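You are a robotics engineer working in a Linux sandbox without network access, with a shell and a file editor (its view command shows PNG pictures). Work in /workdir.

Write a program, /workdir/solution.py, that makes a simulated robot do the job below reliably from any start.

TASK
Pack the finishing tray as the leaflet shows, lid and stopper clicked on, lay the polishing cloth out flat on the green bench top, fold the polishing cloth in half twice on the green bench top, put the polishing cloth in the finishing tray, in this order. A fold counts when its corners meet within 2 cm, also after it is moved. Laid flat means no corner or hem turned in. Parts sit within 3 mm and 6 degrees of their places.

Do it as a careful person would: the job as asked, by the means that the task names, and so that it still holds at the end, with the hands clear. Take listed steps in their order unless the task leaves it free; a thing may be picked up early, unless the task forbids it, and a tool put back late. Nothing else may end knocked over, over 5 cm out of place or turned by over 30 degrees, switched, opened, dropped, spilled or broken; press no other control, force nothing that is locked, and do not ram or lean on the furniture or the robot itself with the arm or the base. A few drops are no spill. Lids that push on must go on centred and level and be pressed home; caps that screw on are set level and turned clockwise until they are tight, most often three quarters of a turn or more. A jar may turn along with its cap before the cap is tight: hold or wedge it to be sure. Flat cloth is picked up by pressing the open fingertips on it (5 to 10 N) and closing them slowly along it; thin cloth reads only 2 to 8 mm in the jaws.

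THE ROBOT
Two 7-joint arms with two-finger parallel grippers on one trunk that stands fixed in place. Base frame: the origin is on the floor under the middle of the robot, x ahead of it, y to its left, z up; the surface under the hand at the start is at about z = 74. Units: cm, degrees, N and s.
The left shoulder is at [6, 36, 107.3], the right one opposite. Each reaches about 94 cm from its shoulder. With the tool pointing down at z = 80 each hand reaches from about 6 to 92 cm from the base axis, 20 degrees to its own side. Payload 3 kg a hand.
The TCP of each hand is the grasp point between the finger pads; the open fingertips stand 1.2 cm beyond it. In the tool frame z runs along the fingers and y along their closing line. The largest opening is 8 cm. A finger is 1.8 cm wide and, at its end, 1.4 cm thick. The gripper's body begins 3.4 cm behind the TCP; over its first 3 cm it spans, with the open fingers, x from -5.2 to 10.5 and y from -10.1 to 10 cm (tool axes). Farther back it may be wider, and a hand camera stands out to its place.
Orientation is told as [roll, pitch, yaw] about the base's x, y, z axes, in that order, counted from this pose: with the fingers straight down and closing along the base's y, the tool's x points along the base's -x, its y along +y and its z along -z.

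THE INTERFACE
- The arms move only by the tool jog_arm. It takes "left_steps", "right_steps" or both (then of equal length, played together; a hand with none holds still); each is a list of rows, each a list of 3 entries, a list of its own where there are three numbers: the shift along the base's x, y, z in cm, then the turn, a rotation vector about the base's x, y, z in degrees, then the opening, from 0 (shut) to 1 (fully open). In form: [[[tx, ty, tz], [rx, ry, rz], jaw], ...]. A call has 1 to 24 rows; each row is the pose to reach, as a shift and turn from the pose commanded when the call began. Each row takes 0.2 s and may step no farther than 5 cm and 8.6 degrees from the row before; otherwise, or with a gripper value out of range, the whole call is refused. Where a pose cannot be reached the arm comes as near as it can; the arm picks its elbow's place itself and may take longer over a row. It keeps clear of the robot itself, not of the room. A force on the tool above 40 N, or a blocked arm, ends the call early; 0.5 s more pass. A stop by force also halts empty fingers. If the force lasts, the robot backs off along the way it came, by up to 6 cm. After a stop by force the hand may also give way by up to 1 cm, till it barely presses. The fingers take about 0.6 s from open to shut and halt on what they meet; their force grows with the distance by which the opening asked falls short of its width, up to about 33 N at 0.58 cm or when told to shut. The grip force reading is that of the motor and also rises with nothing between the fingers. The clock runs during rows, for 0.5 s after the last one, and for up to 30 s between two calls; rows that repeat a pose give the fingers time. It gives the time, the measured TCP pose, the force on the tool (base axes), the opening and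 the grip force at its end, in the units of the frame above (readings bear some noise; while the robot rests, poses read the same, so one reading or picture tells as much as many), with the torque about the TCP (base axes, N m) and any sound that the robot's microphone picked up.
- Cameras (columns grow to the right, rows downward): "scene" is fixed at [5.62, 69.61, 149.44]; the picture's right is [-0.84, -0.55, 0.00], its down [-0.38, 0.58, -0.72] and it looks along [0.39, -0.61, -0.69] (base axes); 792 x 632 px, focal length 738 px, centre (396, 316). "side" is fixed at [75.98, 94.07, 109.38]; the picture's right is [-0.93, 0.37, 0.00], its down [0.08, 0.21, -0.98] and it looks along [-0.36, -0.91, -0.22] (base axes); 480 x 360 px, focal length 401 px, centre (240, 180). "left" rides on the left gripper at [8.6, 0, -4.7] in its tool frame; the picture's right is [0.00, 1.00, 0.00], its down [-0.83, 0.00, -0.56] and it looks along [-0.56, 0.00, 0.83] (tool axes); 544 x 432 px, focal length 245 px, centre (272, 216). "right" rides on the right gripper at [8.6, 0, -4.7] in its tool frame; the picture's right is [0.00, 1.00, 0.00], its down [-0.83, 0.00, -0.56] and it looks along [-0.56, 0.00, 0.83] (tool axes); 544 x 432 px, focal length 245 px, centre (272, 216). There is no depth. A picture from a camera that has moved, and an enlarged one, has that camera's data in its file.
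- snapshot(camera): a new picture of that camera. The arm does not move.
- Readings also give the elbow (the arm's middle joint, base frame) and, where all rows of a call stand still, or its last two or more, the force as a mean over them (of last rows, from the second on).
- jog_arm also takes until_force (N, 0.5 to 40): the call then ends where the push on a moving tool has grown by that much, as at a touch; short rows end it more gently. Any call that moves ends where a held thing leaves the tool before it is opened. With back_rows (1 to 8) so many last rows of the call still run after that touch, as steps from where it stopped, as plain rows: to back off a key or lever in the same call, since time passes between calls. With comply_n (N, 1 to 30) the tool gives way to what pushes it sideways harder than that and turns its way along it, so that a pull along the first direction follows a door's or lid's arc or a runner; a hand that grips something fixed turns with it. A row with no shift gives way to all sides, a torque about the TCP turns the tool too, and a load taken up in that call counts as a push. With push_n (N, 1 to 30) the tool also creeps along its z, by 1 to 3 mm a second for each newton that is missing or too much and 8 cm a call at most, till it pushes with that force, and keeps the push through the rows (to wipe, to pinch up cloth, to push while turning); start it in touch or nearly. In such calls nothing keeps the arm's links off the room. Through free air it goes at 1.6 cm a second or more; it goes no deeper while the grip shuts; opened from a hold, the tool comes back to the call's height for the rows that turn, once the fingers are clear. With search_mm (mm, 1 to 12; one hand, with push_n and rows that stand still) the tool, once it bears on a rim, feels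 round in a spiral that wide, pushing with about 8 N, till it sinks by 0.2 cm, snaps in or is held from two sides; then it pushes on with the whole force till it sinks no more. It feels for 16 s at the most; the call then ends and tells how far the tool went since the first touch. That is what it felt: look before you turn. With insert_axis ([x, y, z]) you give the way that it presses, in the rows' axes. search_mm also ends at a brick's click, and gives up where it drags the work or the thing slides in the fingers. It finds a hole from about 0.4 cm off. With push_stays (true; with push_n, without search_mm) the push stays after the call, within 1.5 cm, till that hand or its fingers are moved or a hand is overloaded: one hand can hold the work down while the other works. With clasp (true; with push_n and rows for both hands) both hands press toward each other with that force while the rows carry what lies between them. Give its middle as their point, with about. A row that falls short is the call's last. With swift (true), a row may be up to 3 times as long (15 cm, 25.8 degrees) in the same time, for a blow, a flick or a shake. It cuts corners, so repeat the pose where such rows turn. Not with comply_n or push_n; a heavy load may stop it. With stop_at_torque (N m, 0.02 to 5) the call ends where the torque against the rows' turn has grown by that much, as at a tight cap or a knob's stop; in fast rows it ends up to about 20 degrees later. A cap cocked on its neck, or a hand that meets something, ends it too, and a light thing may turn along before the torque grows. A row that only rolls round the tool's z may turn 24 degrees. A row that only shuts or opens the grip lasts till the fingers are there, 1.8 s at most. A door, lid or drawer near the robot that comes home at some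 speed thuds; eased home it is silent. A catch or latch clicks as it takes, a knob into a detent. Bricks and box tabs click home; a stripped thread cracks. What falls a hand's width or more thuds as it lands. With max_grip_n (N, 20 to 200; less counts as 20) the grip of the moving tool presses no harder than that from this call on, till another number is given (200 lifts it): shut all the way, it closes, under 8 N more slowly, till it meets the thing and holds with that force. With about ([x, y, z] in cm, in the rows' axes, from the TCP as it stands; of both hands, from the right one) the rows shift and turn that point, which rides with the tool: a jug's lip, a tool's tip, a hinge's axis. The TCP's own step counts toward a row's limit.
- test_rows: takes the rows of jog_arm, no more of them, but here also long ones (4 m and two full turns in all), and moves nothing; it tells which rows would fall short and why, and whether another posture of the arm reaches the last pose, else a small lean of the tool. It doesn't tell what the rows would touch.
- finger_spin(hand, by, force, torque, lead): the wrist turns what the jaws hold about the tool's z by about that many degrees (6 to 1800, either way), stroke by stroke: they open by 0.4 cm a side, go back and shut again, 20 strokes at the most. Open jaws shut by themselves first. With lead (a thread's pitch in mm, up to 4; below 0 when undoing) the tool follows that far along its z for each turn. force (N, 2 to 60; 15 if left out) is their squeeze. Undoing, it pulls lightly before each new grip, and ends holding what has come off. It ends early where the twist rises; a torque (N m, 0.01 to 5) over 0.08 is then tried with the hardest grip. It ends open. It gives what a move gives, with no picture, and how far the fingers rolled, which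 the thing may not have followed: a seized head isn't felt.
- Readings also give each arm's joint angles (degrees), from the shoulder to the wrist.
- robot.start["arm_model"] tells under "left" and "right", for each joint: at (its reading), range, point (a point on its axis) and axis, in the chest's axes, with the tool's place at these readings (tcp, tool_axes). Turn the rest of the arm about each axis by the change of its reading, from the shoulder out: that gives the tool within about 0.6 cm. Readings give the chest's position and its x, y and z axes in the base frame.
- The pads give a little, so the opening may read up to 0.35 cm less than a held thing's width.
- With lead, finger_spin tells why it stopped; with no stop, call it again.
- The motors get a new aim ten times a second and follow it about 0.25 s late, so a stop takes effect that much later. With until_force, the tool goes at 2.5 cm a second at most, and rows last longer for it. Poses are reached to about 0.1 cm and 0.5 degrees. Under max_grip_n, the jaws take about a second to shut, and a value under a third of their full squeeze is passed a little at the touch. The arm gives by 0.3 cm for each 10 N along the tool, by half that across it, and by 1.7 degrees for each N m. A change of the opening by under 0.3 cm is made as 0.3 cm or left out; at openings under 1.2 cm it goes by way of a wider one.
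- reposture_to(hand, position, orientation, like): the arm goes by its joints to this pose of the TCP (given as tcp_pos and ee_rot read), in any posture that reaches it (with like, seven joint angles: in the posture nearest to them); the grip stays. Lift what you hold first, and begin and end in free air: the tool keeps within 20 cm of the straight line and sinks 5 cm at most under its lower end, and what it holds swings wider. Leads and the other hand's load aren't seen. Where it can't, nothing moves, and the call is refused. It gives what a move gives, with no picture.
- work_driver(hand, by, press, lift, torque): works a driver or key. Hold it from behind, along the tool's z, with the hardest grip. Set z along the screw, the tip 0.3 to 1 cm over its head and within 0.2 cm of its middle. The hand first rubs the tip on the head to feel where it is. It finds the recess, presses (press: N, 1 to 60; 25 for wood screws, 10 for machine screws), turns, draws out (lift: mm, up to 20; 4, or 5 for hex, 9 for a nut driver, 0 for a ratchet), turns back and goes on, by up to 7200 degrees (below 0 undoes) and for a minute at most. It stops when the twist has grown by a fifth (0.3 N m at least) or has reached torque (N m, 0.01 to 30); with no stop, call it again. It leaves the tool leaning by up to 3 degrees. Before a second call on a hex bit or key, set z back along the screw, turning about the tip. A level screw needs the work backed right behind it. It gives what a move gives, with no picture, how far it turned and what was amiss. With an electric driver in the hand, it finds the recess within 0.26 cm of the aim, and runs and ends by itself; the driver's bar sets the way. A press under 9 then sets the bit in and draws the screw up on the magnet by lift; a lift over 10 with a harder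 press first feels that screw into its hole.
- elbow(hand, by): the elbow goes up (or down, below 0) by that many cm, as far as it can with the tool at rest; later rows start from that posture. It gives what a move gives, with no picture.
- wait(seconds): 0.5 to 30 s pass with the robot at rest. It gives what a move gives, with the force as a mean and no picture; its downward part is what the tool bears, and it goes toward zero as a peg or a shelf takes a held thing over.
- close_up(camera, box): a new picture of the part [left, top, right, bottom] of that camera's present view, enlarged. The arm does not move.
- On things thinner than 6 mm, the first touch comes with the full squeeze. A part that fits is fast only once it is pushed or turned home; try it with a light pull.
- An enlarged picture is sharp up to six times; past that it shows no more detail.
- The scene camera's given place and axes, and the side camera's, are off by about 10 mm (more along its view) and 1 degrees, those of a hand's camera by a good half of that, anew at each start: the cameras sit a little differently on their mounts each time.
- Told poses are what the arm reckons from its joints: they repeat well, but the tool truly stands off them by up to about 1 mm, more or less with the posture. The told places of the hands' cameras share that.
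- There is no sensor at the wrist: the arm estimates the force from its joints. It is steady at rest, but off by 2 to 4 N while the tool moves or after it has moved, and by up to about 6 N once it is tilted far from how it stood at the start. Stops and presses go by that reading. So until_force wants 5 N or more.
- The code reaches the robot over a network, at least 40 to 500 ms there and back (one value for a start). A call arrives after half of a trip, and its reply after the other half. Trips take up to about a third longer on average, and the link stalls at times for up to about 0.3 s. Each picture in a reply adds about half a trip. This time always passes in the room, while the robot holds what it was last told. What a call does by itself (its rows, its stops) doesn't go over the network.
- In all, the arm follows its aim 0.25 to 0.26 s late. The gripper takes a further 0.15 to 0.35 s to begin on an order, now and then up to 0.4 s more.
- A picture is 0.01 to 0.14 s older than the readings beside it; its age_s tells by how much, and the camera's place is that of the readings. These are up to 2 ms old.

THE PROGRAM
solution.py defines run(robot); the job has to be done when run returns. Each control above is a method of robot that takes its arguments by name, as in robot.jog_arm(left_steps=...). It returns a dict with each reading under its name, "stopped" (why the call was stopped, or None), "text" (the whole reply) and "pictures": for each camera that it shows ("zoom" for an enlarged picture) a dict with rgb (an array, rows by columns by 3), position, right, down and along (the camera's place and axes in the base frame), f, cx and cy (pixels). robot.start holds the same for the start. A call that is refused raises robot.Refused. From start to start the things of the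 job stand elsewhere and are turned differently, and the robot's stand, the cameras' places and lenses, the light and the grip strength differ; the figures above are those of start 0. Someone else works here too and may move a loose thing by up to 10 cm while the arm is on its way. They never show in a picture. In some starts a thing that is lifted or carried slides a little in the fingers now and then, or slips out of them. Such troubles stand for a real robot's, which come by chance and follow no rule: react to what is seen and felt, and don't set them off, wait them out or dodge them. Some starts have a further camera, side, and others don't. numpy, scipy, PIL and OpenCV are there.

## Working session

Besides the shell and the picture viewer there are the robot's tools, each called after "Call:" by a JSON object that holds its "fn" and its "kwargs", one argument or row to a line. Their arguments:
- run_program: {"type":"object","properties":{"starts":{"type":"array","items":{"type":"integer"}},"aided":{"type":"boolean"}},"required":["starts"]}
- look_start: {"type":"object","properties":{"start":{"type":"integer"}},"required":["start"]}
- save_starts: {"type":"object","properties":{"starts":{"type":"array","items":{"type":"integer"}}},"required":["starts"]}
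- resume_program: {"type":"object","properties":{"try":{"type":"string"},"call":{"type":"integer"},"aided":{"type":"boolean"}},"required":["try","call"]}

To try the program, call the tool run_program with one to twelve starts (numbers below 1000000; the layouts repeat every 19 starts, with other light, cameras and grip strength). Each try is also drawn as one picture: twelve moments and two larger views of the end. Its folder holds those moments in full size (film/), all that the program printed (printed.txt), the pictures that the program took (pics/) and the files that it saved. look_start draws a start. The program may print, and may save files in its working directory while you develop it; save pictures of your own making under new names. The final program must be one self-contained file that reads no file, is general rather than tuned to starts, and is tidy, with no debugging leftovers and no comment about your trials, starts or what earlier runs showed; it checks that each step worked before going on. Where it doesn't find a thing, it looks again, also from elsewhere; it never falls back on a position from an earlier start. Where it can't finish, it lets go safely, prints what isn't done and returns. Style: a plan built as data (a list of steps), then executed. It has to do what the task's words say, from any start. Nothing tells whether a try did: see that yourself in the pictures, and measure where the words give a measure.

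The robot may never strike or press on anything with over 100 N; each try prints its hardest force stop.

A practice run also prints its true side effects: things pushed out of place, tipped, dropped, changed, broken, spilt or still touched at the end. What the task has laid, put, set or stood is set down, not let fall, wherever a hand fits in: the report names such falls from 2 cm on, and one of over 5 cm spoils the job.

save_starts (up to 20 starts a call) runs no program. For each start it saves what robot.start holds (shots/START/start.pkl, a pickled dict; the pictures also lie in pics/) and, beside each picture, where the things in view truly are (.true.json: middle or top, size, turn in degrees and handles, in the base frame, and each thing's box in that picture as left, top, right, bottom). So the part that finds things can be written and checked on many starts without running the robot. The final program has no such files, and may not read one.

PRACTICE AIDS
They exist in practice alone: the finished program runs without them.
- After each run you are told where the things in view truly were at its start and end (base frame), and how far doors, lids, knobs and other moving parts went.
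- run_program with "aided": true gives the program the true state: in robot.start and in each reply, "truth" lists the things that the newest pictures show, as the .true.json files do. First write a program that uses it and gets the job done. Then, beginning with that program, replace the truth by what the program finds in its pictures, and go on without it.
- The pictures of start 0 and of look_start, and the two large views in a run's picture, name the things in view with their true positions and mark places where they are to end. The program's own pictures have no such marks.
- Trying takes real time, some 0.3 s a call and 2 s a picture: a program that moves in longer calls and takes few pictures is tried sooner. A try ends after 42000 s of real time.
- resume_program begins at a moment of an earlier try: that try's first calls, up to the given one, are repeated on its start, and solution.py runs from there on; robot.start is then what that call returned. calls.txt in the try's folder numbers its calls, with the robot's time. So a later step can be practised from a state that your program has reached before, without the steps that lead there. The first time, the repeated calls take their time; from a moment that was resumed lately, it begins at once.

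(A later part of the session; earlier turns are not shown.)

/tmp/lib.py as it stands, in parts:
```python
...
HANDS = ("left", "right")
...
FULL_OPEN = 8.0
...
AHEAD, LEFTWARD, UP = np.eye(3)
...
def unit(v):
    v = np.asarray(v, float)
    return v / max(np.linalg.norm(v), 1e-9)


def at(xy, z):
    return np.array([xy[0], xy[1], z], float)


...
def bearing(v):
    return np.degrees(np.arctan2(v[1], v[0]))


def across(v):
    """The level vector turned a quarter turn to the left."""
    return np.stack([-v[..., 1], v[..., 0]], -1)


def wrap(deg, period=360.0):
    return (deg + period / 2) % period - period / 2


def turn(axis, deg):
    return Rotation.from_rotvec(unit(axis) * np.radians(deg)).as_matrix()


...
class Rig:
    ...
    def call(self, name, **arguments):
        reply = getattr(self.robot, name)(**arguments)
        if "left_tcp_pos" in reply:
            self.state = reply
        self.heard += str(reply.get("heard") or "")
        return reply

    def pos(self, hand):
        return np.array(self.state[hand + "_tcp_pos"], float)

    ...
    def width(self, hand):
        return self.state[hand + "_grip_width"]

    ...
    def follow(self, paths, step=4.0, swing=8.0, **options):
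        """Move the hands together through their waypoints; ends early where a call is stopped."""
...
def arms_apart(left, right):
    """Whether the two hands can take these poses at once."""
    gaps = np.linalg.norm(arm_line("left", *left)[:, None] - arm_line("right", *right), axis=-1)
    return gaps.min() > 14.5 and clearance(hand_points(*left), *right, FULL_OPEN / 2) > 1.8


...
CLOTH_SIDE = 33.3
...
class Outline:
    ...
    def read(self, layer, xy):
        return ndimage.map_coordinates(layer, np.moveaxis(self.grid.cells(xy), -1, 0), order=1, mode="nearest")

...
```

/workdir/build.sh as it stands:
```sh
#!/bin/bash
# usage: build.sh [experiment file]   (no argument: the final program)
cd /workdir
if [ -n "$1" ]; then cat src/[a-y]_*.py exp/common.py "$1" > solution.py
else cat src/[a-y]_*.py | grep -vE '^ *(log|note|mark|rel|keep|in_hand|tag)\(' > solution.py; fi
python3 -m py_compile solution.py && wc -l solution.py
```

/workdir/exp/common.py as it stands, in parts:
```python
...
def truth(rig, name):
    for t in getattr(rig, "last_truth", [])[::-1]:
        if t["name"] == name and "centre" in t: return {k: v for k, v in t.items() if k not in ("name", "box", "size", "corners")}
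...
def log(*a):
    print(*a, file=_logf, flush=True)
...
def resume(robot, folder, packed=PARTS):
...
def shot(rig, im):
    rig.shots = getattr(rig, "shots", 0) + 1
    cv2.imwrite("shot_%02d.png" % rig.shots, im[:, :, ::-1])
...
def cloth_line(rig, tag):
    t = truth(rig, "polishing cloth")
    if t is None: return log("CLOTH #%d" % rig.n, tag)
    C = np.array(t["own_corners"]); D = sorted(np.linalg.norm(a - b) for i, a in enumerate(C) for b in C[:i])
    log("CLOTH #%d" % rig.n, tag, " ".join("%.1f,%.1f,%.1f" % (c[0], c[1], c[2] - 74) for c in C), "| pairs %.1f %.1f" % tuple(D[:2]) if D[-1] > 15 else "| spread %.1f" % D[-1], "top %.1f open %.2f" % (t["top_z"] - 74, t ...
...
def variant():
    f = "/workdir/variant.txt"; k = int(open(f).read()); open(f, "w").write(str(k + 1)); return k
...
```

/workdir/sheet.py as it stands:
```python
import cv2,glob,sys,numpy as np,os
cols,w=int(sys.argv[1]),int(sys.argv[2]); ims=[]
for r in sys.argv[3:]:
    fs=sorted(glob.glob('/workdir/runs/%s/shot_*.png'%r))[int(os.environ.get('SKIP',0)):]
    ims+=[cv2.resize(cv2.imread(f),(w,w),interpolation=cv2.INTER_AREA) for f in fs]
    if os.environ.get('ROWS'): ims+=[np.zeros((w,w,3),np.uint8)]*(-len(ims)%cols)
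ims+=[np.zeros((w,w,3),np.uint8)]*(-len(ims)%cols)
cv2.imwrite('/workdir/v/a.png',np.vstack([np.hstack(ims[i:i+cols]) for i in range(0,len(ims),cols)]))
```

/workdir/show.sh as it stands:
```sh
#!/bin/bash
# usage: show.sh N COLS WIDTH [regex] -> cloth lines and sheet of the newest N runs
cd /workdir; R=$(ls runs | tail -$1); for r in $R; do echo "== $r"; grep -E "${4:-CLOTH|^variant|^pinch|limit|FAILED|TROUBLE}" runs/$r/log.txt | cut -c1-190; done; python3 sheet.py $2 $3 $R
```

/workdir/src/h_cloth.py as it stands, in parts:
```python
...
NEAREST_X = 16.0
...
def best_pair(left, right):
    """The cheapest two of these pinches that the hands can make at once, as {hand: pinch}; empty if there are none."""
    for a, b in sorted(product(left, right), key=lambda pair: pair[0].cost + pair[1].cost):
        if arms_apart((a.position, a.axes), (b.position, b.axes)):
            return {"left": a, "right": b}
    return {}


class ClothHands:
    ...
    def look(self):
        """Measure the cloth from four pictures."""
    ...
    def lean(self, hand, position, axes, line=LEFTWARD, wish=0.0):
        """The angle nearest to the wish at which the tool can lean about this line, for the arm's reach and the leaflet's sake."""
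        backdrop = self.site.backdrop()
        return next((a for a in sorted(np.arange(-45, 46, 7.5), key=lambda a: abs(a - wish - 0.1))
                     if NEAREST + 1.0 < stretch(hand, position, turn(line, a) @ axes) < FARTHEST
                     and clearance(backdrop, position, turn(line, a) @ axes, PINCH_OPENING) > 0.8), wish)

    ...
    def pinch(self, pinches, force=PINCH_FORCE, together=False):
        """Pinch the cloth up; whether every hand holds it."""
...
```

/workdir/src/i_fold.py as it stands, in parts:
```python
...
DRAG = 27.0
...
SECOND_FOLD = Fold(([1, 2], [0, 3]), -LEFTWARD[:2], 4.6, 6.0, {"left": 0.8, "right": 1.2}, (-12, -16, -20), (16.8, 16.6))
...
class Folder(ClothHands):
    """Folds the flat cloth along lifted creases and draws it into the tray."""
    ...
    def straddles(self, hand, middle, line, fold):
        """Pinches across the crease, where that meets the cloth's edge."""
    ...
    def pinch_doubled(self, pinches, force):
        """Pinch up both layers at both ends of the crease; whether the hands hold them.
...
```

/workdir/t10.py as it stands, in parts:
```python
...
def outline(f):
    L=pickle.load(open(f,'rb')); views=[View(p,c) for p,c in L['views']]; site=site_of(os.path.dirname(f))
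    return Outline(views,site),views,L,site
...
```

View /workdir/v/a.png

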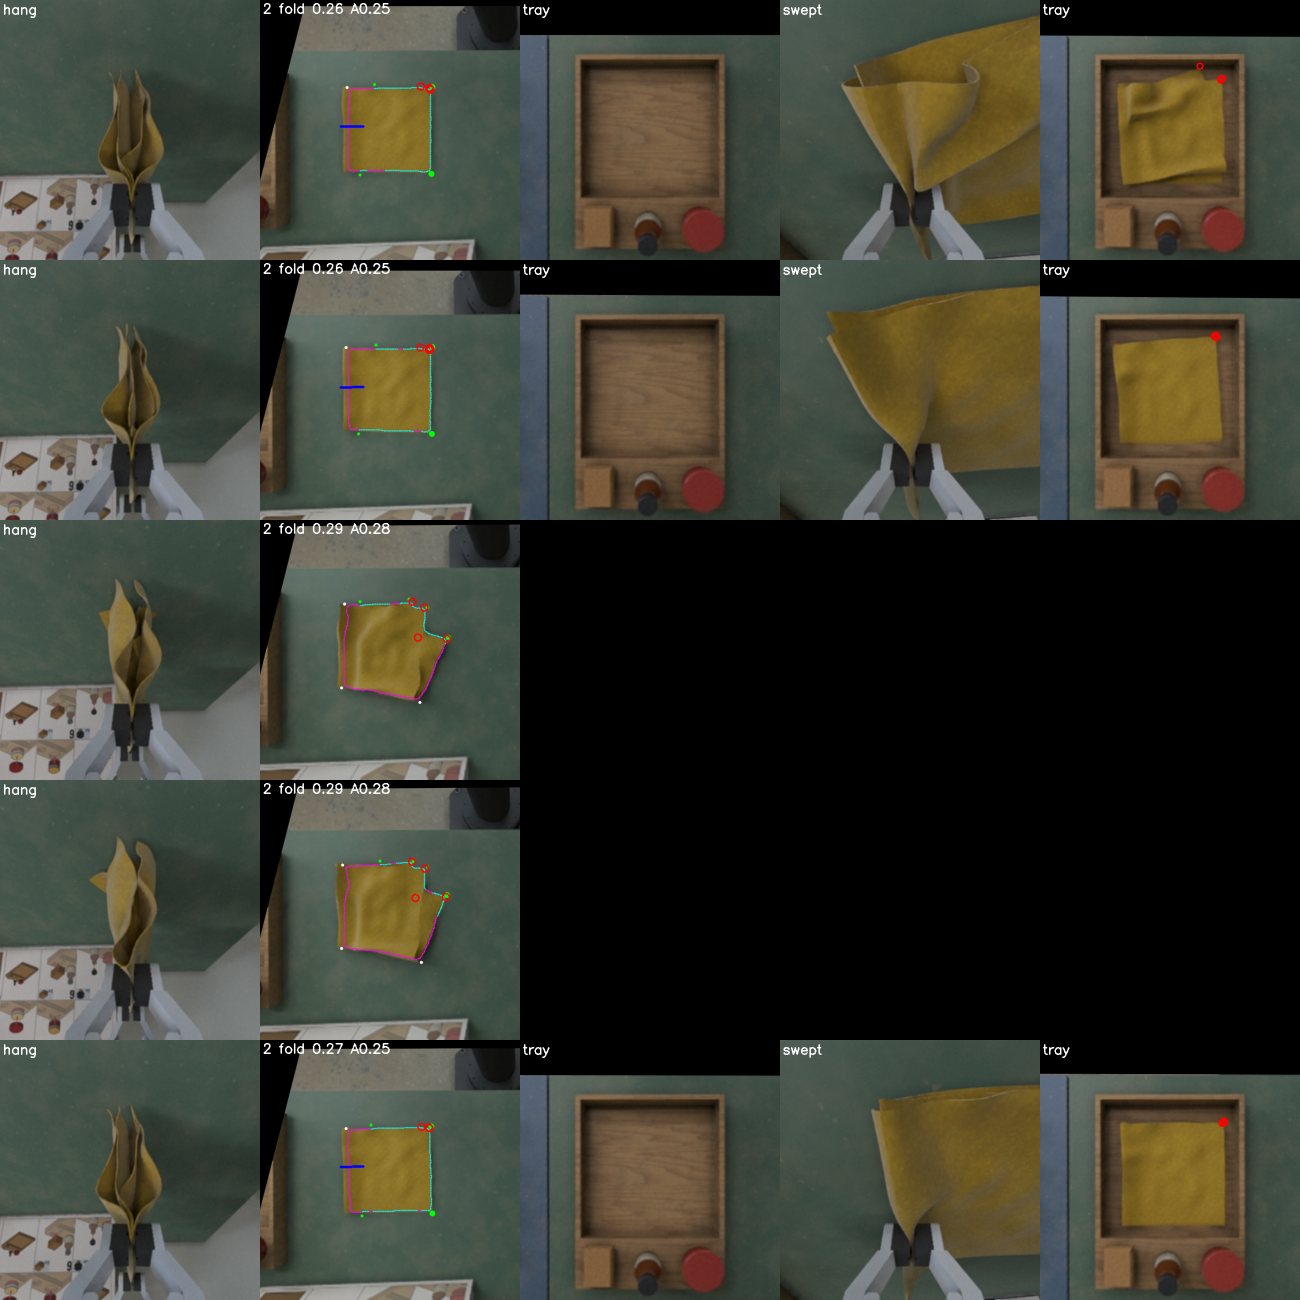

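```bash
cd /workdir && for r in $(ls runs | tail -8); do echo $r $(grep '^size' runs/$r/log.txt); done; cat src/g_sheet.py
```

```text
120_start4 size [17.14 16.59] excess [ 0.34 -0.01] size [17.3 16.56] excess [ 0.5 -0.04]
121_start4 size [16.87 16.65] excess [0.07 0.05] size [16.62 16.88] excess [-0.18 0.27]
122_start4 size [21.8 21.6] excess [5. 5.]
123_start4 size [16.87 16.6 ] excess [0.07 0. ] size [18.3 17. ] excess [1.5 0.4]
124_start4 size [16.75 16.6 ] excess [-0.05 0. ] size [16.92 16.72] excess [0.12 0.12]
125_start4 size [19.09 20.24] excess [2.29 3.64]
126_start4 size [19.31 19.94] excess [2.51 3.34]
127_start4 size [16.76 16.68] excess [-0.04 0.08] size [16.5 16.75] excess [-0.3 0.15]


# ---------------------------------------------------------------- the cloth's shape

CLOTH_SIDE = 33.3
SPACING = 0.25
LOW = 0.65
CORNERS = np.array([[-1.0, -1.0], [1.0, -1.0], [1.0, 1.0], [-1.0, 1.0]])


def smoothed(image, sigma):
    return cv2.GaussianBlur(image, (0, 0), sigma)


def cloth_pixels(view):
    """Masks of the cloth, with its deep folds and sheen, and of all that is cloth or bench."""
    masks, brush = colours(view), np.ones((7, 7), np.uint8)
    cloth = masks["yellow"] | (cv2.morphologyEx(masks["yellow"].astype(np.uint8), cv2.MORPH_CLOSE, brush) > 0) & ~masks["green"]
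    either = cv2.morphologyEx((cloth | masks["green"]).astype(np.uint8), cv2.MORPH_CLOSE, brush)
    return cloth.astype(np.float32), (cv2.erode(either, brush) * clear_of_fingers(view)).astype(np.float32)


def relief(views, usable, grid):
    """The height over the bench at which the views agree best on the mottle, for each cell."""
    greys = [np.log(view.rgb[..., :2].astype(np.float32).mean(-1) + 8) for view in views]
    heights, scores = np.arange(-0.5, 4.0, 0.1), []
    for height in heights:
        points, details = grid.points(BENCH_Z + height), []
        for view, grey, mask in zip(views, greys, usable):
            layers = view.sample(np.dstack([grey * mask, mask]), points)
            fine, coarse = smoothed(layers, 1.0), smoothed(layers, 4.0)
            detail = (fine[..., 0] / (fine[..., 1] + 1e-4) - coarse[..., 0] / (coarse[..., 1] + 1e-4)) * layers[..., 1]
            details.append(detail / np.sqrt(smoothed(detail ** 2, 5.0) + 1e-5))
        scores.append(smoothed(sum(details) ** 2 - sum(detail ** 2 for detail in details), 5.0))
    return heights[np.argmax(scores, 0)]


def extent(points):
    """The sides of the smallest rectangle round these points: the one nearer to the base's x, then the other."""
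    _, sides, angle = cv2.minAreaRect(np.asarray(points, np.float32))
    return np.array(sides if abs(wrap(angle, 180)) < 45 else sides[::-1])


@dataclass(eq=False)
class Anchor:
    """A point of the edge to lift the cloth by, and how much it looks like a corner and like a hem (0 to 1)."""
    point: np.ndarray
    inward: np.ndarray
    angle: float
    corner: float
    hem: float


class Outline:
    """The cloth's edge on the bench, anticlockwise from above, and its height, from several views."""

    def __init__(self, views, site):
        grid = Grid(site.bench[0] - 4, site.bench[1] + 4, 0.125)
        points = grid.points(BENCH_Z + 0.1)
        cloth, usable = zip(*map(cloth_pixels, views))
        seen = np.array([view.sample(clear_of_fingers(view).astype(np.float32), points) > 0.99 for view in views])
        hits = np.array([view.sample(mask, points) > 0.5 for view, mask in zip(views, cloth)]) & seen
        common = ndimage.binary_opening((hits == seen).all(0) & seen.any(0), np.ones((3, 3)))
        common &= np.all((points[..., :2] > site.bench[0] - 2) & (points[..., :2] < site.bench[1] + 2), -1)
        labels, _ = ndimage.label(common)
        sizes = np.bincount(labels[site.open_bench(points) & common], minlength=1)
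        if sizes.max() * grid.cell ** 2 < 60:
            raise Trouble("the cloth is not in sight")
        mask = ndimage.binary_fill_holes(labels == sizes.argmax())
        self.area = mask.sum() * grid.cell ** 2
        self.openness = self.area / CLOTH_SIDE ** 2
        self.centre = grid.world(np.argwhere(mask).mean(0))
        loop = max(cv2.findContours(mask.astype(np.uint8), cv2.RETR_EXTERNAL, cv2.CHAIN_APPROX_NONE)[0], key=len)
        loop = ndimage.gaussian_filter1d(grid.world(loop[:, 0, ::-1]), 1.5, 0, mode="wrap")
        loop = loop if cv2.contourArea(loop.astype(np.float32), True) > 0 else loop[::-1]
        loop = np.vstack([loop, loop[:1]])
        run = np.r_[0, np.cumsum(np.linalg.norm(np.diff(loop, axis=0), axis=1))]
        self.edge = np.column_stack([np.interp(np.arange(0, run[-1], SPACING), run, loop[:, k]) for k in (0, 1)])

        self.grid = Grid(self.edge.min(0) - 5, self.edge.max(0) + 5, 0.15)
        cells = self.grid.points(BENCH_Z)
        depth = (ndimage.distance_transform_edt(mask) - ndimage.distance_transform_edt(~mask)) * grid.cell
        self.depths = ndimage.map_coordinates(depth, np.moveaxis(grid.cells(cells), -1, 0), order=1, mode="nearest")
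        self.heights = relief(views, usable, self.grid)
        self.heights -= np.median(self.heights[(self.depths < -2.5) & site.open_bench(cells, 2.0)])
        inward = across(self.ahead(0.5) - self.ahead(-0.5))
        self.raised = np.maximum(self.height(self.edge + 0.2 * inward), self.height(self.edge + 1.2 * inward) - 0.2)
        self.raised[~site.open_bench(self.edge, -0.3)] = 2 * LOW
        self.overhang = site.bench[0][0] + 0.3 - self.quad()[:, 0]

    def read(self, layer, xy):
        return ndimage.map_coordinates(layer, np.moveaxis(self.grid.cells(xy), -1, 0), order=1, mode="nearest")

    def height(self, xy):
        return self.read(self.heights, xy)

    def depth(self, xy):
        """How far inside the edge these points lie."""
        return self.read(self.depths, xy)

    def ahead(self, cm):
        return np.roll(self.edge, -int(round(cm / SPACING)), 0)

    def angles(self, near=0.75, far=3.5):
        """The inner angle at each point of the edge, in degrees."""
        onward, back = self.ahead(far) - self.ahead(near), self.ahead(-far) - self.ahead(-near)
        return (bearing(back.T) - bearing(onward.T)) % 360

    def tips(self, widest):
        """Indices of the edge's convex points."""
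        sharp = self.angles(0.0, 2.0)
        return np.flatnonzero((sharp == ndimage.minimum_filter1d(sharp, 21, mode="wrap")) & (sharp < widest))

    def corners(self):
        """Points that look like the cloth's own corners, as {index: likeness from 0 to 1}."""
        angles = self.angles()
        raised = ndimage.uniform_filter1d(self.raised, 25, mode="wrap")
        return {i: np.exp(-0.5 * ((angles[i] - 88) / 17) ** 2) / (1 + (raised[i] / LOW) ** 4) for i in self.tips(125.0)}

    def hems(self):
        """The first and last index of each straight stretch of the edge that lies flat, longest first."""
        count = len(self.edge)
        loop, lifted = np.vstack([self.edge] * 2), np.tile(self.raised > LOW, 2)
        runs = []
        for first in np.flatnonzero(~lifted[:count]):
            points = loop[first:first + int(1.1 * CLOTH_SIDE / SPACING)] - loop[first]
            chords = points / (np.linalg.norm(points, axis=1, keepdims=True) + 1e-9)
            steps = np.arange(len(points))
            bow = np.abs(np.tril(across(chords) @ points.T)).max(1)
            share = np.cumsum(lifted[first + steps]) / (steps + 1)
            fits = (bow < 0.45 + 0.03 * steps * SPACING) & (share < 0.25) & ~lifted[first + steps]
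            runs.append((first, first + steps[fits].max()))
        hems, taken = [], np.zeros(count, bool)
        for first, last in sorted(runs, key=lambda run: -np.linalg.norm(loop[run[1]] - loop[run[0]])):
            covered = np.arange(first, last) % count
            if len(covered) * SPACING > 6 and taken[covered].mean() < 0.3:
                taken[covered] = True
                hems.append((first, last % count))
        return hems

    def anchors(self):
        """The corners, the ends of the hems and the other tips of the edge."""
        corners, angles, found = self.corners(), self.angles(), []
        flat = ndimage.uniform_filter1d((self.raised < LOW).astype(float), 17, mode="wrap")
        inward = across(self.ahead(3.0) - self.ahead(-3.0))
        likely = sorted((i for i in corners if corners[i] > 0.3), key=corners.get, reverse=True)
        for i in [*likely, *np.ravel(self.hems()), *self.tips(150.0)]:
            if all(np.linalg.norm(self.edge[i] - other.point) > 2.5 for other in found):
                found.append(Anchor(self.edge[i], unit(inward[i]), angles[i], corners.get(i, 0.0), min(2 * flat[i], 1.0)))
        return found

    def promise(self, first, second):
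        """The share of the cloth that should lie open after it has been lifted by these two anchors."""
        span, both = np.linalg.norm(second.point - first.point), first.corner * second.corner
        gaps = np.linalg.norm(np.linspace(first.point, second.point, 20)[:, None] - self.edge, axis=-1)
        along_hem = np.mean((gaps.min(1) < 1.8) & (self.raised[gaps.argmin(1)] < LOW))
        along_edge = np.mean(gaps.min(1) < 1.8)
        by_chord = 0.22 + 0.006 * min(span, 36.0) + 0.05 * (first.hem + second.hem)
        if span > CLOTH_SIDE + 2:
            return by_chord - 0.02 * max(span - 38.0, 0.0)
        by_hem = 0.33 + 0.016 * span
        by_corners = 0.6 + 0.2 * along_edge * (span > CLOTH_SIDE - 5)
        gain = max(min(1.25 * along_hem, 1.0) ** 2 * (by_hem - by_chord), both * (by_corners - by_chord))
        return by_chord + gain + 0.04 * (first.corner + second.corner)

    def quad(self):
        """The four points of the edge that enclose the most: near right, far right, far left, near left."""
        picks = [int(np.argmax(self.edge @ heading(a))) for a in (225, 315, 45, 135)]
        for k in list(range(4)) * 3:
            before, after = self.edge[picks[k - 1]], self.edge[picks[(k + 1) % 4]]
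            picks[k] = int(np.argmax(self.edge @ across(before - after)))
        first = int(np.argmax((self.edge[picks] - self.centre) @ heading(225)))
        return self.edge[np.roll(picks, -first)]

    def rim(self, start, way):
        """Where the edge crosses the ray from this point inside."""
        offsets = self.edge - start
        return self.edge[np.argmin(np.abs(offsets @ across(way)) + 100 * (offsets @ way < 0))]

    def slack(self):
        """How far the worst of the four corners is from that of the taut square."""
        quad = self.quad()
        quad -= quad.mean(0)
        ideal = CORNERS * CLOTH_SIDE / 2
        spin = np.degrees(np.arctan2(np.sum(across(ideal) * quad), np.sum(ideal * quad)))
        return np.linalg.norm(quad - ideal @ turn(UP, spin)[:2, :2].T, axis=1).max()

    def lying_out(self):
        """For each point of the quad, whether it is one of the cloth's corners and rests on the bench."""
        angles, quad = self.angles(0.5, 2.5), self.quad()
        sharp = self.edge[[i for i in self.tips(125.0) if 55 < angles[i] < 108]]
        low = (self.height(quad + 0.02 * (self.centre - quad)) < LOW + 0.1) & (self.overhang < 0)
        return low & [np.linalg.norm(sharp - corner, axis=1).min(initial=9) < 1.0 for corner in quad]

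    def frame(self):
        """The corners of the smallest rectangle round the cloth, in the order of the quad."""
        box = cv2.boxPoints(cv2.minAreaRect(self.edge.astype(np.float32))).astype(float)
        return box[np.linalg.norm(self.quad()[:, None] - box, axis=-1).argmin(1)]

    def is_open(self):
        """Whether only waves and small ears keep the cloth from lying flat; a short side without waves is doubled."""
        quad, out = self.quad(), self.lying_out()
        for k in np.flatnonzero(out & np.roll(out, 1)):
            side = np.linspace(quad[k - 1], quad[k], 60) * 0.9 + self.centre * 0.1
            if np.linalg.norm(quad[k] - quad[k - 1]) < CLOTH_SIDE - 2 and self.height(side).max() < LOW + 0.2:
                return False
        out |= self.overhang > 0
        return self.openness > 0.82 and out.sum() > 1 and (out | (np.linalg.norm(self.frame() - quad, axis=1) < 4.5)).all()

    def is_flat(self):
        return self.openness > 0.965 and self.slack() < 0.9 and self.overhang.max() < 1.0
```

```bash
cd /workdir && cat > exp/e8.py <<'EOF'
import dataclasses
def stage(rig, tag):
    im = cv2.resize(rig.look("right").rgb[:, 112:544], (521, 521)); cv2.putText(im, tag, (5, 28), 0, 0.9, (255, 255, 255), 2); shot(rig, im)
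    cloth_line(rig, tag + " hand y %.1f z %.1f" % (rig.pos("right")[1], rig.pos("right")[2] - 74))
def fold2(self, prof=None, step=1.6, **k):
    fold = dataclasses.replace(SECOND_FOLD, **k)
    rig, quad = self.rig, self.outline.quad()
    ends = [quad[side].mean(0) for side in fold.sides]
    line, landing, pole = unit(ends[0] - ends[1]), self.landing(fold), at(across(fold.way), 0)
    pinches = best_pair(*(self.straddles(h, np.mean(ends, 0), line, fold) for h in HANDS))
    self.pinch_doubled(pinches, fold.force); stage(rig, "tent")
    centre = np.mean([pinch.position for pinch in pinches.values()], 0)
    spin = turn(UP, wrap(bearing(fold.way) + 90 - bearing(line), 180))
    def path(*profile):
        legs = {h: [] for h in HANDS}
        for (h, pinch), (short, height, opening, *wish) in product(pinches.items(), profile):
            middle = np.maximum(landing - short * fold.way, [NEAREST_X, -np.inf])
            position = at(middle, pinch.position[2] + height) + spin @ at(pinch.position - centre, 0)
            axes = turn(pole, self.lean(h, position, spin @ pinch.axes, pole, *wish)) @ spin @ pinch.axes
            legs[h].append((position, axes, opening / FULL_OPEN))
        return legs
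    hang, free = (CLOTH_SIDE - fold.opening) / 2, fold.opening / 2 + 1
    lifted = path((DRAG, hang + 2, 0))
    rig.follow({h: [(pinches[h].position + UP * (hang - 2), None, None)] + lifted[h] for h in HANDS}, step=2.0)
    rig.call("wait", seconds=1.0); stage(rig, "hang")
    for p in prof or ((DRAG - 2, hang + 0.5, 0), (DRAG - 12, hang - 3.5, 0), (DRAG - 18, hang / 2 - 1, 0), (2, 1.2, 0), (0, 0.6, 0)):
        rig.follow(path(p), step=step); stage(rig, "%.0f %.1f" % p[:2])
    rig.follow(path(*[(-opening / 2, 0.6, opening) for opening in np.minimum(np.arange(0.75, free + 2.5, 0.75), free)])); stage(rig, "open")
    rig.follow(path((-free / 2, 9, free)), step=1.5); stage(rig, "risen")
def run(robot):
    V = eval(open("/workdir/variants.txt").read()); folder, fn, v = V[variant() % len(V)]; log("variant", fn, v)
    rig, site, pk = resume(robot, folder)
    ch = Folder(site); ch.where = ch.middle; ch.look()
    try: globals()[fn](ch, **v)
    except Trouble as e: log("TROUBLE", e)
EOF
./build.sh exp/e8.py; echo 0 > variant.txt; echo '[("095_start4","fold2",dict(insets=dict(left=1.2,right=1.2)))]' > variants.txt
```

```text
2380 solution.py
```

Call:
{"fn": "resume_program", "kwargs": {
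  "try": "127_start4",
  "call": 322,
  "aided": true
}}

```text
start 4: the program ran to its end; ended at 689 s after 36 calls; force stops 0; side effects: none; picture: runs/128_start4/film.png
truly, at the start (base frame, cm): wax tin middle [46.9, 28.8, 76.0], turned 95.0 degrees; teak oil bottle middle [62.5, 27.2, 78.1], turned 109.0 degrees; cork rubbing block middle [50.4, 2.7, 75.8], turned -119.0 degrees; wax tin lid middle [39.9, 18.5, 74.6], turned -78.0 degrees; bottle stopper middle [55.4, 25.5, 75.2], turned 103.0 degrees; polishing cloth middle [75.5, 12.7, 75.8], its own corners [[68.7, 18.2, 74.1], [64.8, 8.3, 74.3], [86.6, 14.8, 74.3], [83.4, 20.5, 74.1]], 25% lying open; green bench top top [63.5, -15.0, 74.0], turned -90.0 degrees; finishing tray top [48.5, -48.0, 74.6], turned -90.0 degrees; leaflet middle [80.6, -20.0, 87.3], turned -88.0 degrees; finishing tray middle [52.0, -48.0, 75.4], turned -90.0 degrees
truly, at the end (base frame, cm): wax tin middle [63.2, -40.5, 77.2], turned 117.0 degrees; teak oil bottle middle [63.2, -48.3, 79.3], turned 75.0 degrees; cork rubbing block middle [63.1, -55.6, 77.0], turned -90.0 degrees; wax tin lid middle [63.2, -40.5, 79.0], turned -116.0 degrees; bottle stopper middle [63.2, -48.3, 83.4], turned 73.0 degrees; polishing cloth middle [48.2, -16.0, 74.3], its own corners [[40.6, -7.6, 74.2], [41.9, -10.8, 74.0], [40.6, -7.5, 74.1], [40.7, -7.4, 74.1]], 26% lying open; green bench top top [63.5, -15.0, 74.0], turned -90.0 degrees; finishing tray top [48.5, -48.0, 74.6], turned -90.0 degrees; leaflet middle [80.6, -20.0, 87.3], turned -88.0 degrees; finishing tray middle [52.0, -48.0, 75.4], turned -90.0 degrees
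```

```bash
cd /workdir && SKIP=1 ./show.sh 1 5 380
```

```text
== 128_start4
variant fold2 {'insets': {'left': 1.2, 'right': 1.2}}
CLOTH #7 look1  A0.51 slack 8.6 ext [16.9 33.6] 42.4,10.7,0.1 42.3,-22.2,0.5 42.3,-22.8,0.1 42.5,11.0,0.1 | pairs 0.3 0.7 top 1.1 open 0.49
pinched 0.28 0.36
CLOTH #19 tent hand y -6.1 z 5.7 42.8,7.2,0.2 43.4,-19.3,0.5 43.4,-19.9,0.1 42.9,7.6,0.1 | pairs 0.4 0.7 top 6.4 open 0.40
CLOTH #22 hang hand y 4.9 z 17.8 39.5,5.0,2.5 39.9,2.2,2.7 40.1,3.6,1.3 40.1,5.1,1.6 | spread 3.1 top 18.5 open 0.06
CLOTH #24 25 14.8 hand y 2.8 z 16.3 39.8,2.9,0.9 40.1,0.4,1.1 40.0,2.1,0.1 40.2,2.9,0.2 | spread 2.7 top 17.0 open 0.07
CLOTH #26 15 10.8 hand y -7.1 z 12.2 39.2,0.1,0.2 41.1,-3.9,0.1 39.4,-0.4,0.1 39.5,-0.3,0.1 | spread 4.4 top 12.9 open 0.14
CLOTH #28 9 6.2 hand y -13.2 z 7.7 39.5,-1.4,0.2 41.1,-5.2,0.0 39.6,-1.8,0.1 39.7,-1.6,0.1 | spread 4.1 top 8.3 open 0.20
CLOTH #30 2 1.2 hand y -20.2 z 2.7 40.2,-5.3,0.2 41.6,-8.7,0.0 40.2,-5.5,0.1 40.3,-5.3,0.1 | spread 3.7 top 3.3 open 0.24
CLOTH #32 0 0.6 hand y -22.2 z 2.2 40.1,-7.4,0.2 41.5,-10.6,0.0 40.1,-7.4,0.1 40.2,-7.2,0.1 | spread 3.6 top 2.8 open 0.25
CLOTH #34 open hand y -23.8 z 2.0 40.6,-7.6,0.2 41.9,-10.8,0.0 40.6,-7.5,0.1 40.7,-7.4,0.1 | spread 3.6 top 1.8 open 0.26
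CLOTH #36 risen hand y -23.9 z 10.5 40.6,-7.6,0.2 41.9,-10.8,0.0 40.6,-7.5,0.1 40.7,-7.4,0.1 | spread 3.6 top 1.8 open 0.26
```

View /workdir/v/a.png

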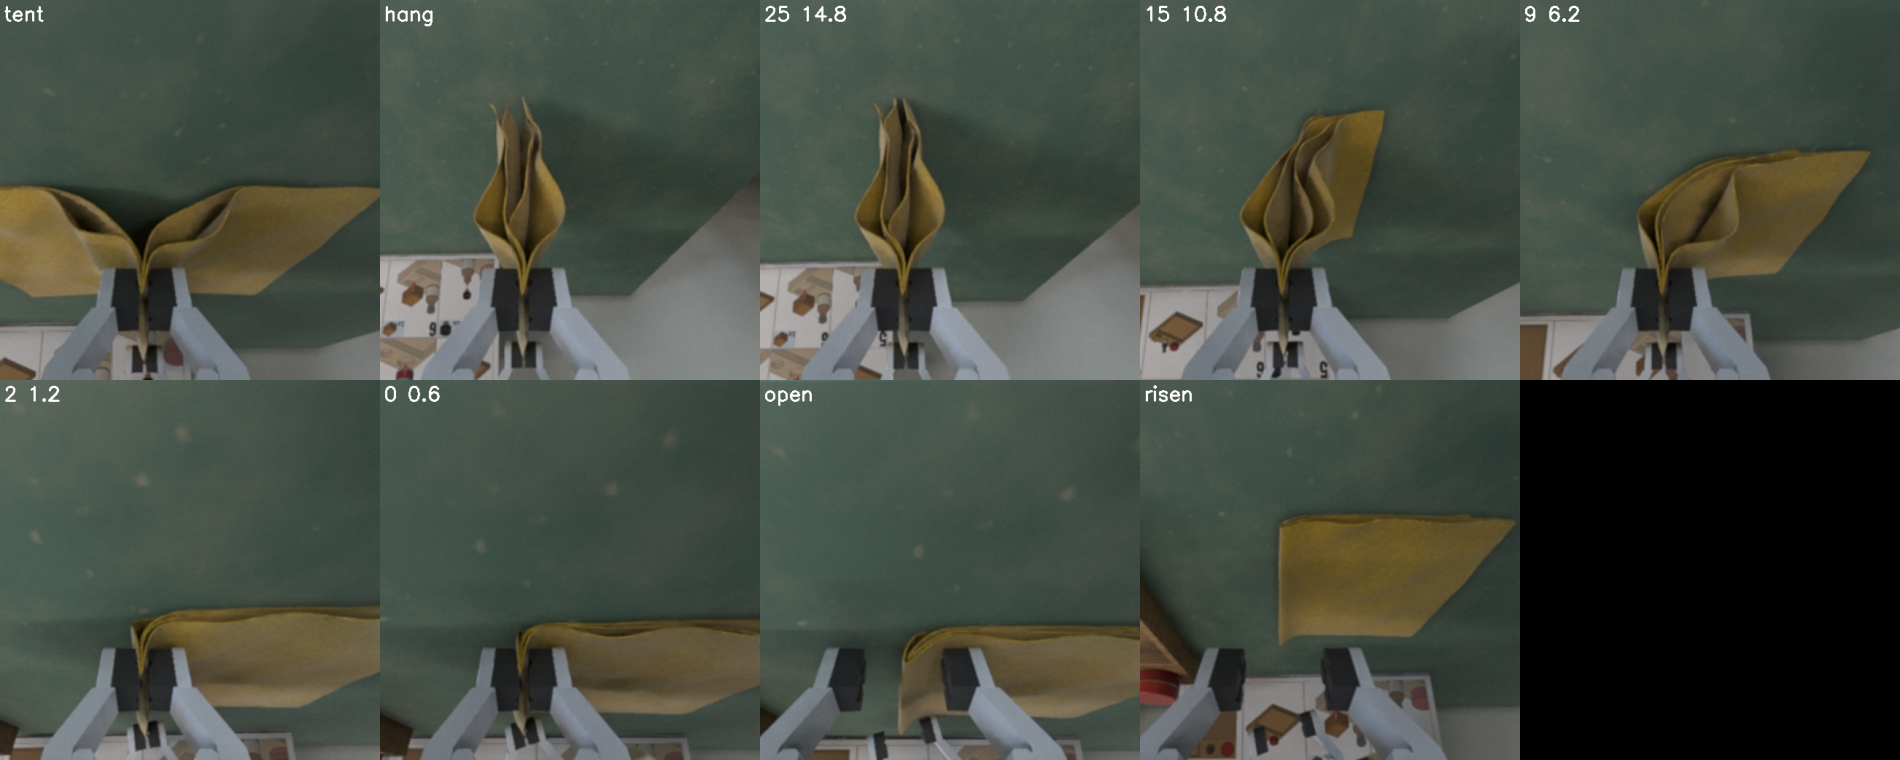

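```bash
cd /workdir && cat > exp/e8.py <<'EOF'
import dataclasses
def stage(rig, tag, pic=True):
    im = cv2.resize(rig.look("right").rgb[:, 112:544], (521, 521)); cv2.putText(im, tag, (5, 28), 0, 0.9, (255, 255, 255), 2)
    if pic: shot(rig, im)
    C = np.array(truth(rig, "polishing cloth")["own_corners"]); d = C - C[0]
    log("STAGE", tag, "w %.2f %.2f" % (rig.width("left"), rig.width("right")), "dy", d[1:, 1].round(1), "dx", d[1:, 0].round(1), "z", (C[:, 2] - 74).round(1), "spread %.1f" % max(np.linalg.norm(a - b) for a in C for b in C))
def fold2(self, profs=(), **k):
    fold = dataclasses.replace(SECOND_FOLD, **k)
    rig, quad = self.rig, self.outline.quad()
    ends = [quad[side].mean(0) for side in fold.sides]
    line, landing, pole = unit(ends[0] - ends[1]), self.landing(fold), at(across(fold.way), 0)
    pinches = best_pair(*(self.straddles(h, np.mean(ends, 0), line, fold) for h in HANDS))
    self.pinch_doubled(pinches, fold.force); stage(rig, "tent")
    centre = np.mean([pinch.position for pinch in pinches.values()], 0)
    spin = turn(UP, wrap(bearing(fold.way) + 90 - bearing(line), 180))
    extra = [0.0]
    def path(*profile):
        legs = {h: [] for h in HANDS}
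        for (h, pinch), (short, height, *wish) in product(pinches.items(), profile):
            middle = np.maximum(landing - short * fold.way, [NEAREST_X, -np.inf])
            arm = at(pinch.position - centre, 0)
            position = at(middle, pinch.position[2] + height) + spin @ (arm + unit(arm) * extra[0] / 2)
            axes = turn(pole, self.lean(h, position, spin @ pinch.axes, pole, *wish)) @ spin @ pinch.axes
            legs[h].append((position, axes, 0))
        return legs
    for s in (27, 30, 33, 36, 40, 45):
        p = path((s, 16)); log("apart", s, arms_apart(p["left"][0][:2], p["right"][0][:2]))
    rig.follow({h: [(pinches[h].position + UP * 12, None, None)] for h in HANDS}, step=2.0)
    for name, pull, step, prof in profs:
        rig.follow(path((prof[0][0] / 2, 15), (prof[0][0], 17)), step=2.0)
        extra[0] = pull
        rig.follow(path(prof[0]), step=0.5)
        rig.call("wait", seconds=1.0); stage(rig, "hang " + name)
        rig.follow(path(*prof[1:]), step=step); stage(rig, "   laid " + name, False)
def run(robot):
    V = eval(open("/workdir/variants.txt").read()); folder, fn, v = V[variant() % len(V)]
    rig, site, pk = resume(robot, folder)
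    ch = Folder(site); ch.where = ch.middle; ch.look()
    try: globals()[fn](ch, **v)
    except Trouble as e: log("TROUBLE", e)
EOF
./build.sh exp/e8.py; echo 0 > variant.txt; cat > variants.txt <<'EOF'
[("095_start4","fold2",dict(insets=dict(left=1.2,right=1.2),profs=[
("old",0,1.6,[(27,16.3),(25,14.8),(15,10.8),(9,6.2),(2,1.2),(0,.6)]),
("shallow",0,1.6,[(30,15.2),(12,12.2),(6,9),(0,1.5),(-2,.6)]),
("shallowfast",0,4,[(30,15.2),(12,12.2),(6,9),(0,1.5),(-2,.6)]),
("tilt+",0,1.6,[(30,15.2,22),(12,12.2,30),(6,9,30),(0,2.5,22),(-2,.6)]),
("tilt-",0,1.6,[(30,15.2,-22),(12,12.2,-22),(6,9,-22),(0,2.5,0),(-2,.6)]),
("old pull.5",0.5,1.6,[(27,16.3),(25,14.8),(15,10.8),(9,6.2),(2,1.2),(0,.6)]),
("shallow pull.5",0.5,1.6,[(30,15.2),(12,12.2),(6,9),(0,1.5),(-2,.6)]),
("old pull1",1,1.6,[(27,16.3),(25,14.8),(15,10.8),(9,6.2),(2,1.2),(0,.6)]),
("shallow pull1",1,1.6,[(30,15.2),(12,12.2),(6,9),(0,1.5),(-2,.6)]),
]))]
EOF
```

```text
2385 solution.py
```

Call:
{"fn": "resume_program", "kwargs": {
  "try": "127_start4",
  "call": 322,
  "aided": true
}}

```text
start 4: the program ran to its end; ended at 795 s after 79 calls; force stops 0; side effects: polishing cloth is still touched; picture: runs/129_start4/film.png
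truly, at the start (base frame, cm): wax tin middle [46.9, 28.8, 76.0], turned 95.0 degrees; teak oil bottle middle [62.5, 27.2, 78.1], turned 109.0 degrees; cork rubbing block middle [50.4, 2.7, 75.8], turned -119.0 degrees; wax tin lid middle [39.9, 18.5, 74.6], turned -78.0 degrees; bottle stopper middle [55.4, 25.5, 75.2], turned 103.0 degrees; polishing cloth middle [75.5, 12.7, 75.8], its own corners [[68.7, 18.2, 74.1], [64.8, 8.3, 74.3], [86.6, 14.8, 74.3], [83.4, 20.5, 74.1]], 25% lying open; green bench top top [63.5, -15.0, 74.0], turned -90.0 degrees; finishing tray top [48.5, -48.0, 74.6], turned -90.0 degrees; leaflet middle [80.6, -20.0, 87.3], turned -88.0 degrees; finishing tray middle [52.0, -48.0, 75.4], turned -90.0 degrees
truly, at the end (base frame, cm): wax tin middle [63.2, -40.5, 77.2], turned 117.0 degrees; teak oil bottle middle [63.2, -48.3, 79.3], turned 75.0 degrees; cork rubbing block middle [63.1, -55.6, 77.0], turned -90.0 degrees; wax tin lid middle [63.2, -40.5, 79.0], turned -116.0 degrees; bottle stopper middle [63.2, -48.3, 83.4], turned 73.0 degrees; polishing cloth middle [48.0, -17.3, 74.3], its own corners [[40.4, -9.1, 74.2], [40.4, -9.9, 74.1], [40.4, -9.0, 74.1], [40.5, -8.8, 74.2]], 25% lying open; green bench top top [63.5, -15.0, 74.0], turned -90.0 degrees; finishing tray top [48.5, -48.0, 74.6], turned -90.0 degrees; finishing tray middle [52.0, -48.0, 75.4], turned -90.0 degrees; leaflet middle [80.6, -20.0, 87.3], turned -88.0 degrees
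```

```bash
cd /workdir && SKIP=1 ./show.sh 1 5 380 'STAGE|apart|limit|TROUBLE'
```

```text
== 129_start4
STAGE tent w 0.39 0.42 dy [-26.7 -27.3   0.3] dx [0.5 0.5 0. ] z [0.2 0.5 0.1 0.1] spread 27.6
apart 27 False
apart 30 False
apart 33 False
apart 36 False
apart 40 False
apart 45 False
STAGE hang old w 0.39 0.42 dy [-3.4 -2.   0. ] dx [0.4 0.6 0.2] z [2.4 2.7 1.3 1.7] spread 3.5
STAGE    laid old w 0.39 0.45 dy [-1.4  0.   0. ] dx [-0.2  0.1 -0.2] z [0.3 0.1 0.1 0.2] spread 1.4
STAGE hang shallow w 0.39 0.42 dy [-2.2 -1.   0. ] dx [0.3 0.4 0.3] z [1.2 1.3 0.2 0.5] spread 2.3
STAGE    laid shallow w 0.39 0.45 dy [-1.   0.3  0.3] dx [-0.1  0.1  0.1] z [0.2 0.1 0.1 0.2] spread 1.3
STAGE hang shallowfast w 0.39 0.42 dy [-2.4 -1.2  0. ] dx [0.3 0.3 0.3] z [1.3 1.4 0.3 0.6] spread 2.5
STAGE    laid shallowfast w 0.39 0.45 dy [-1.1  0.2  0.3] dx [-0.2  0.1  0.1] z [0.2 0.1 0.1 0.1] spread 1.4
STAGE hang tilt+ w 0.39 0.42 dy [-1.7 -0.5  0. ] dx [0.2 0.3 0.5] z [1.4 1.2 0.2 0.5] spread 1.9
STAGE    laid tilt+ w 0.39 0.42 dy [-1.2  0.2  0.3] dx [0.  0.  0.1] z [0.2 0.1 0.1 0.1] spread 1.5
STAGE hang tilt- w 0.39 0.42 dy [-2.2 -1.2  0. ] dx [0.1 0.1 0.4] z [1.  1.3 0.2 0.4] spread 2.4
STAGE    laid tilt- w 0.39 0.42 dy [-1.3  0.   0.1] dx [-0.1  0.1  0. ] z [0.3 0.1 0.1 0.1] spread 1.4
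STAGE hang old pull.5 w 0.39 0.42 dy [-1.6 -0.4  0.1] dx [0.  0.  0.4] z [2.1 2.2 1.3 1.4] spread 1.9
STAGE    laid old pull.5 w 0.39 0.42 dy [-1.3 -0.1  0.1] dx [-0.4 -0.3 -0.1] z [0.2 0.1 0.1 0.1] spread 1.4
STAGE hang shallow pull.5 w 0.39 0.42 dy [-1.6 -0.2  0.1] dx [0.2 0.  0.4] z [0.8 0.7 0.1 0.1] spread 1.8
STAGE    laid shallow pull.5 w 0.39 0.45 dy [-1.   0.   0.3] dx [-0.2 -0.2  0.1] z [0.2 0.1 0.1 0.2] spread 1.3
STAGE hang old pull1 w 0.36 0.42 dy [-1.6 -0.2  0.1] dx [0.4 0.1 0.4] z [1.8 1.7 1.2 1.2] spread 1.8
STAGE    laid old pull1 w 0.36 0.45 dy [-1.1  0.   0.2] dx [-0.2 -0.1 -0.1] z [0.3 0.1 0.1 0.2] spread 1.3
STAGE hang shallow pull1 w 0.36 0.42 dy [-1.8 -0.4  0. ] dx [0.4 0.2 0.3] z [0.7 0.5 0.1 0.1] spread 1.9
STAGE    laid shallow pull1 w 0.36 0.45 dy [-0.8  0.1  0.3] dx [0.  0.  0.1] z [0.2 0.1 0.1 0.2] spread 1.1
```

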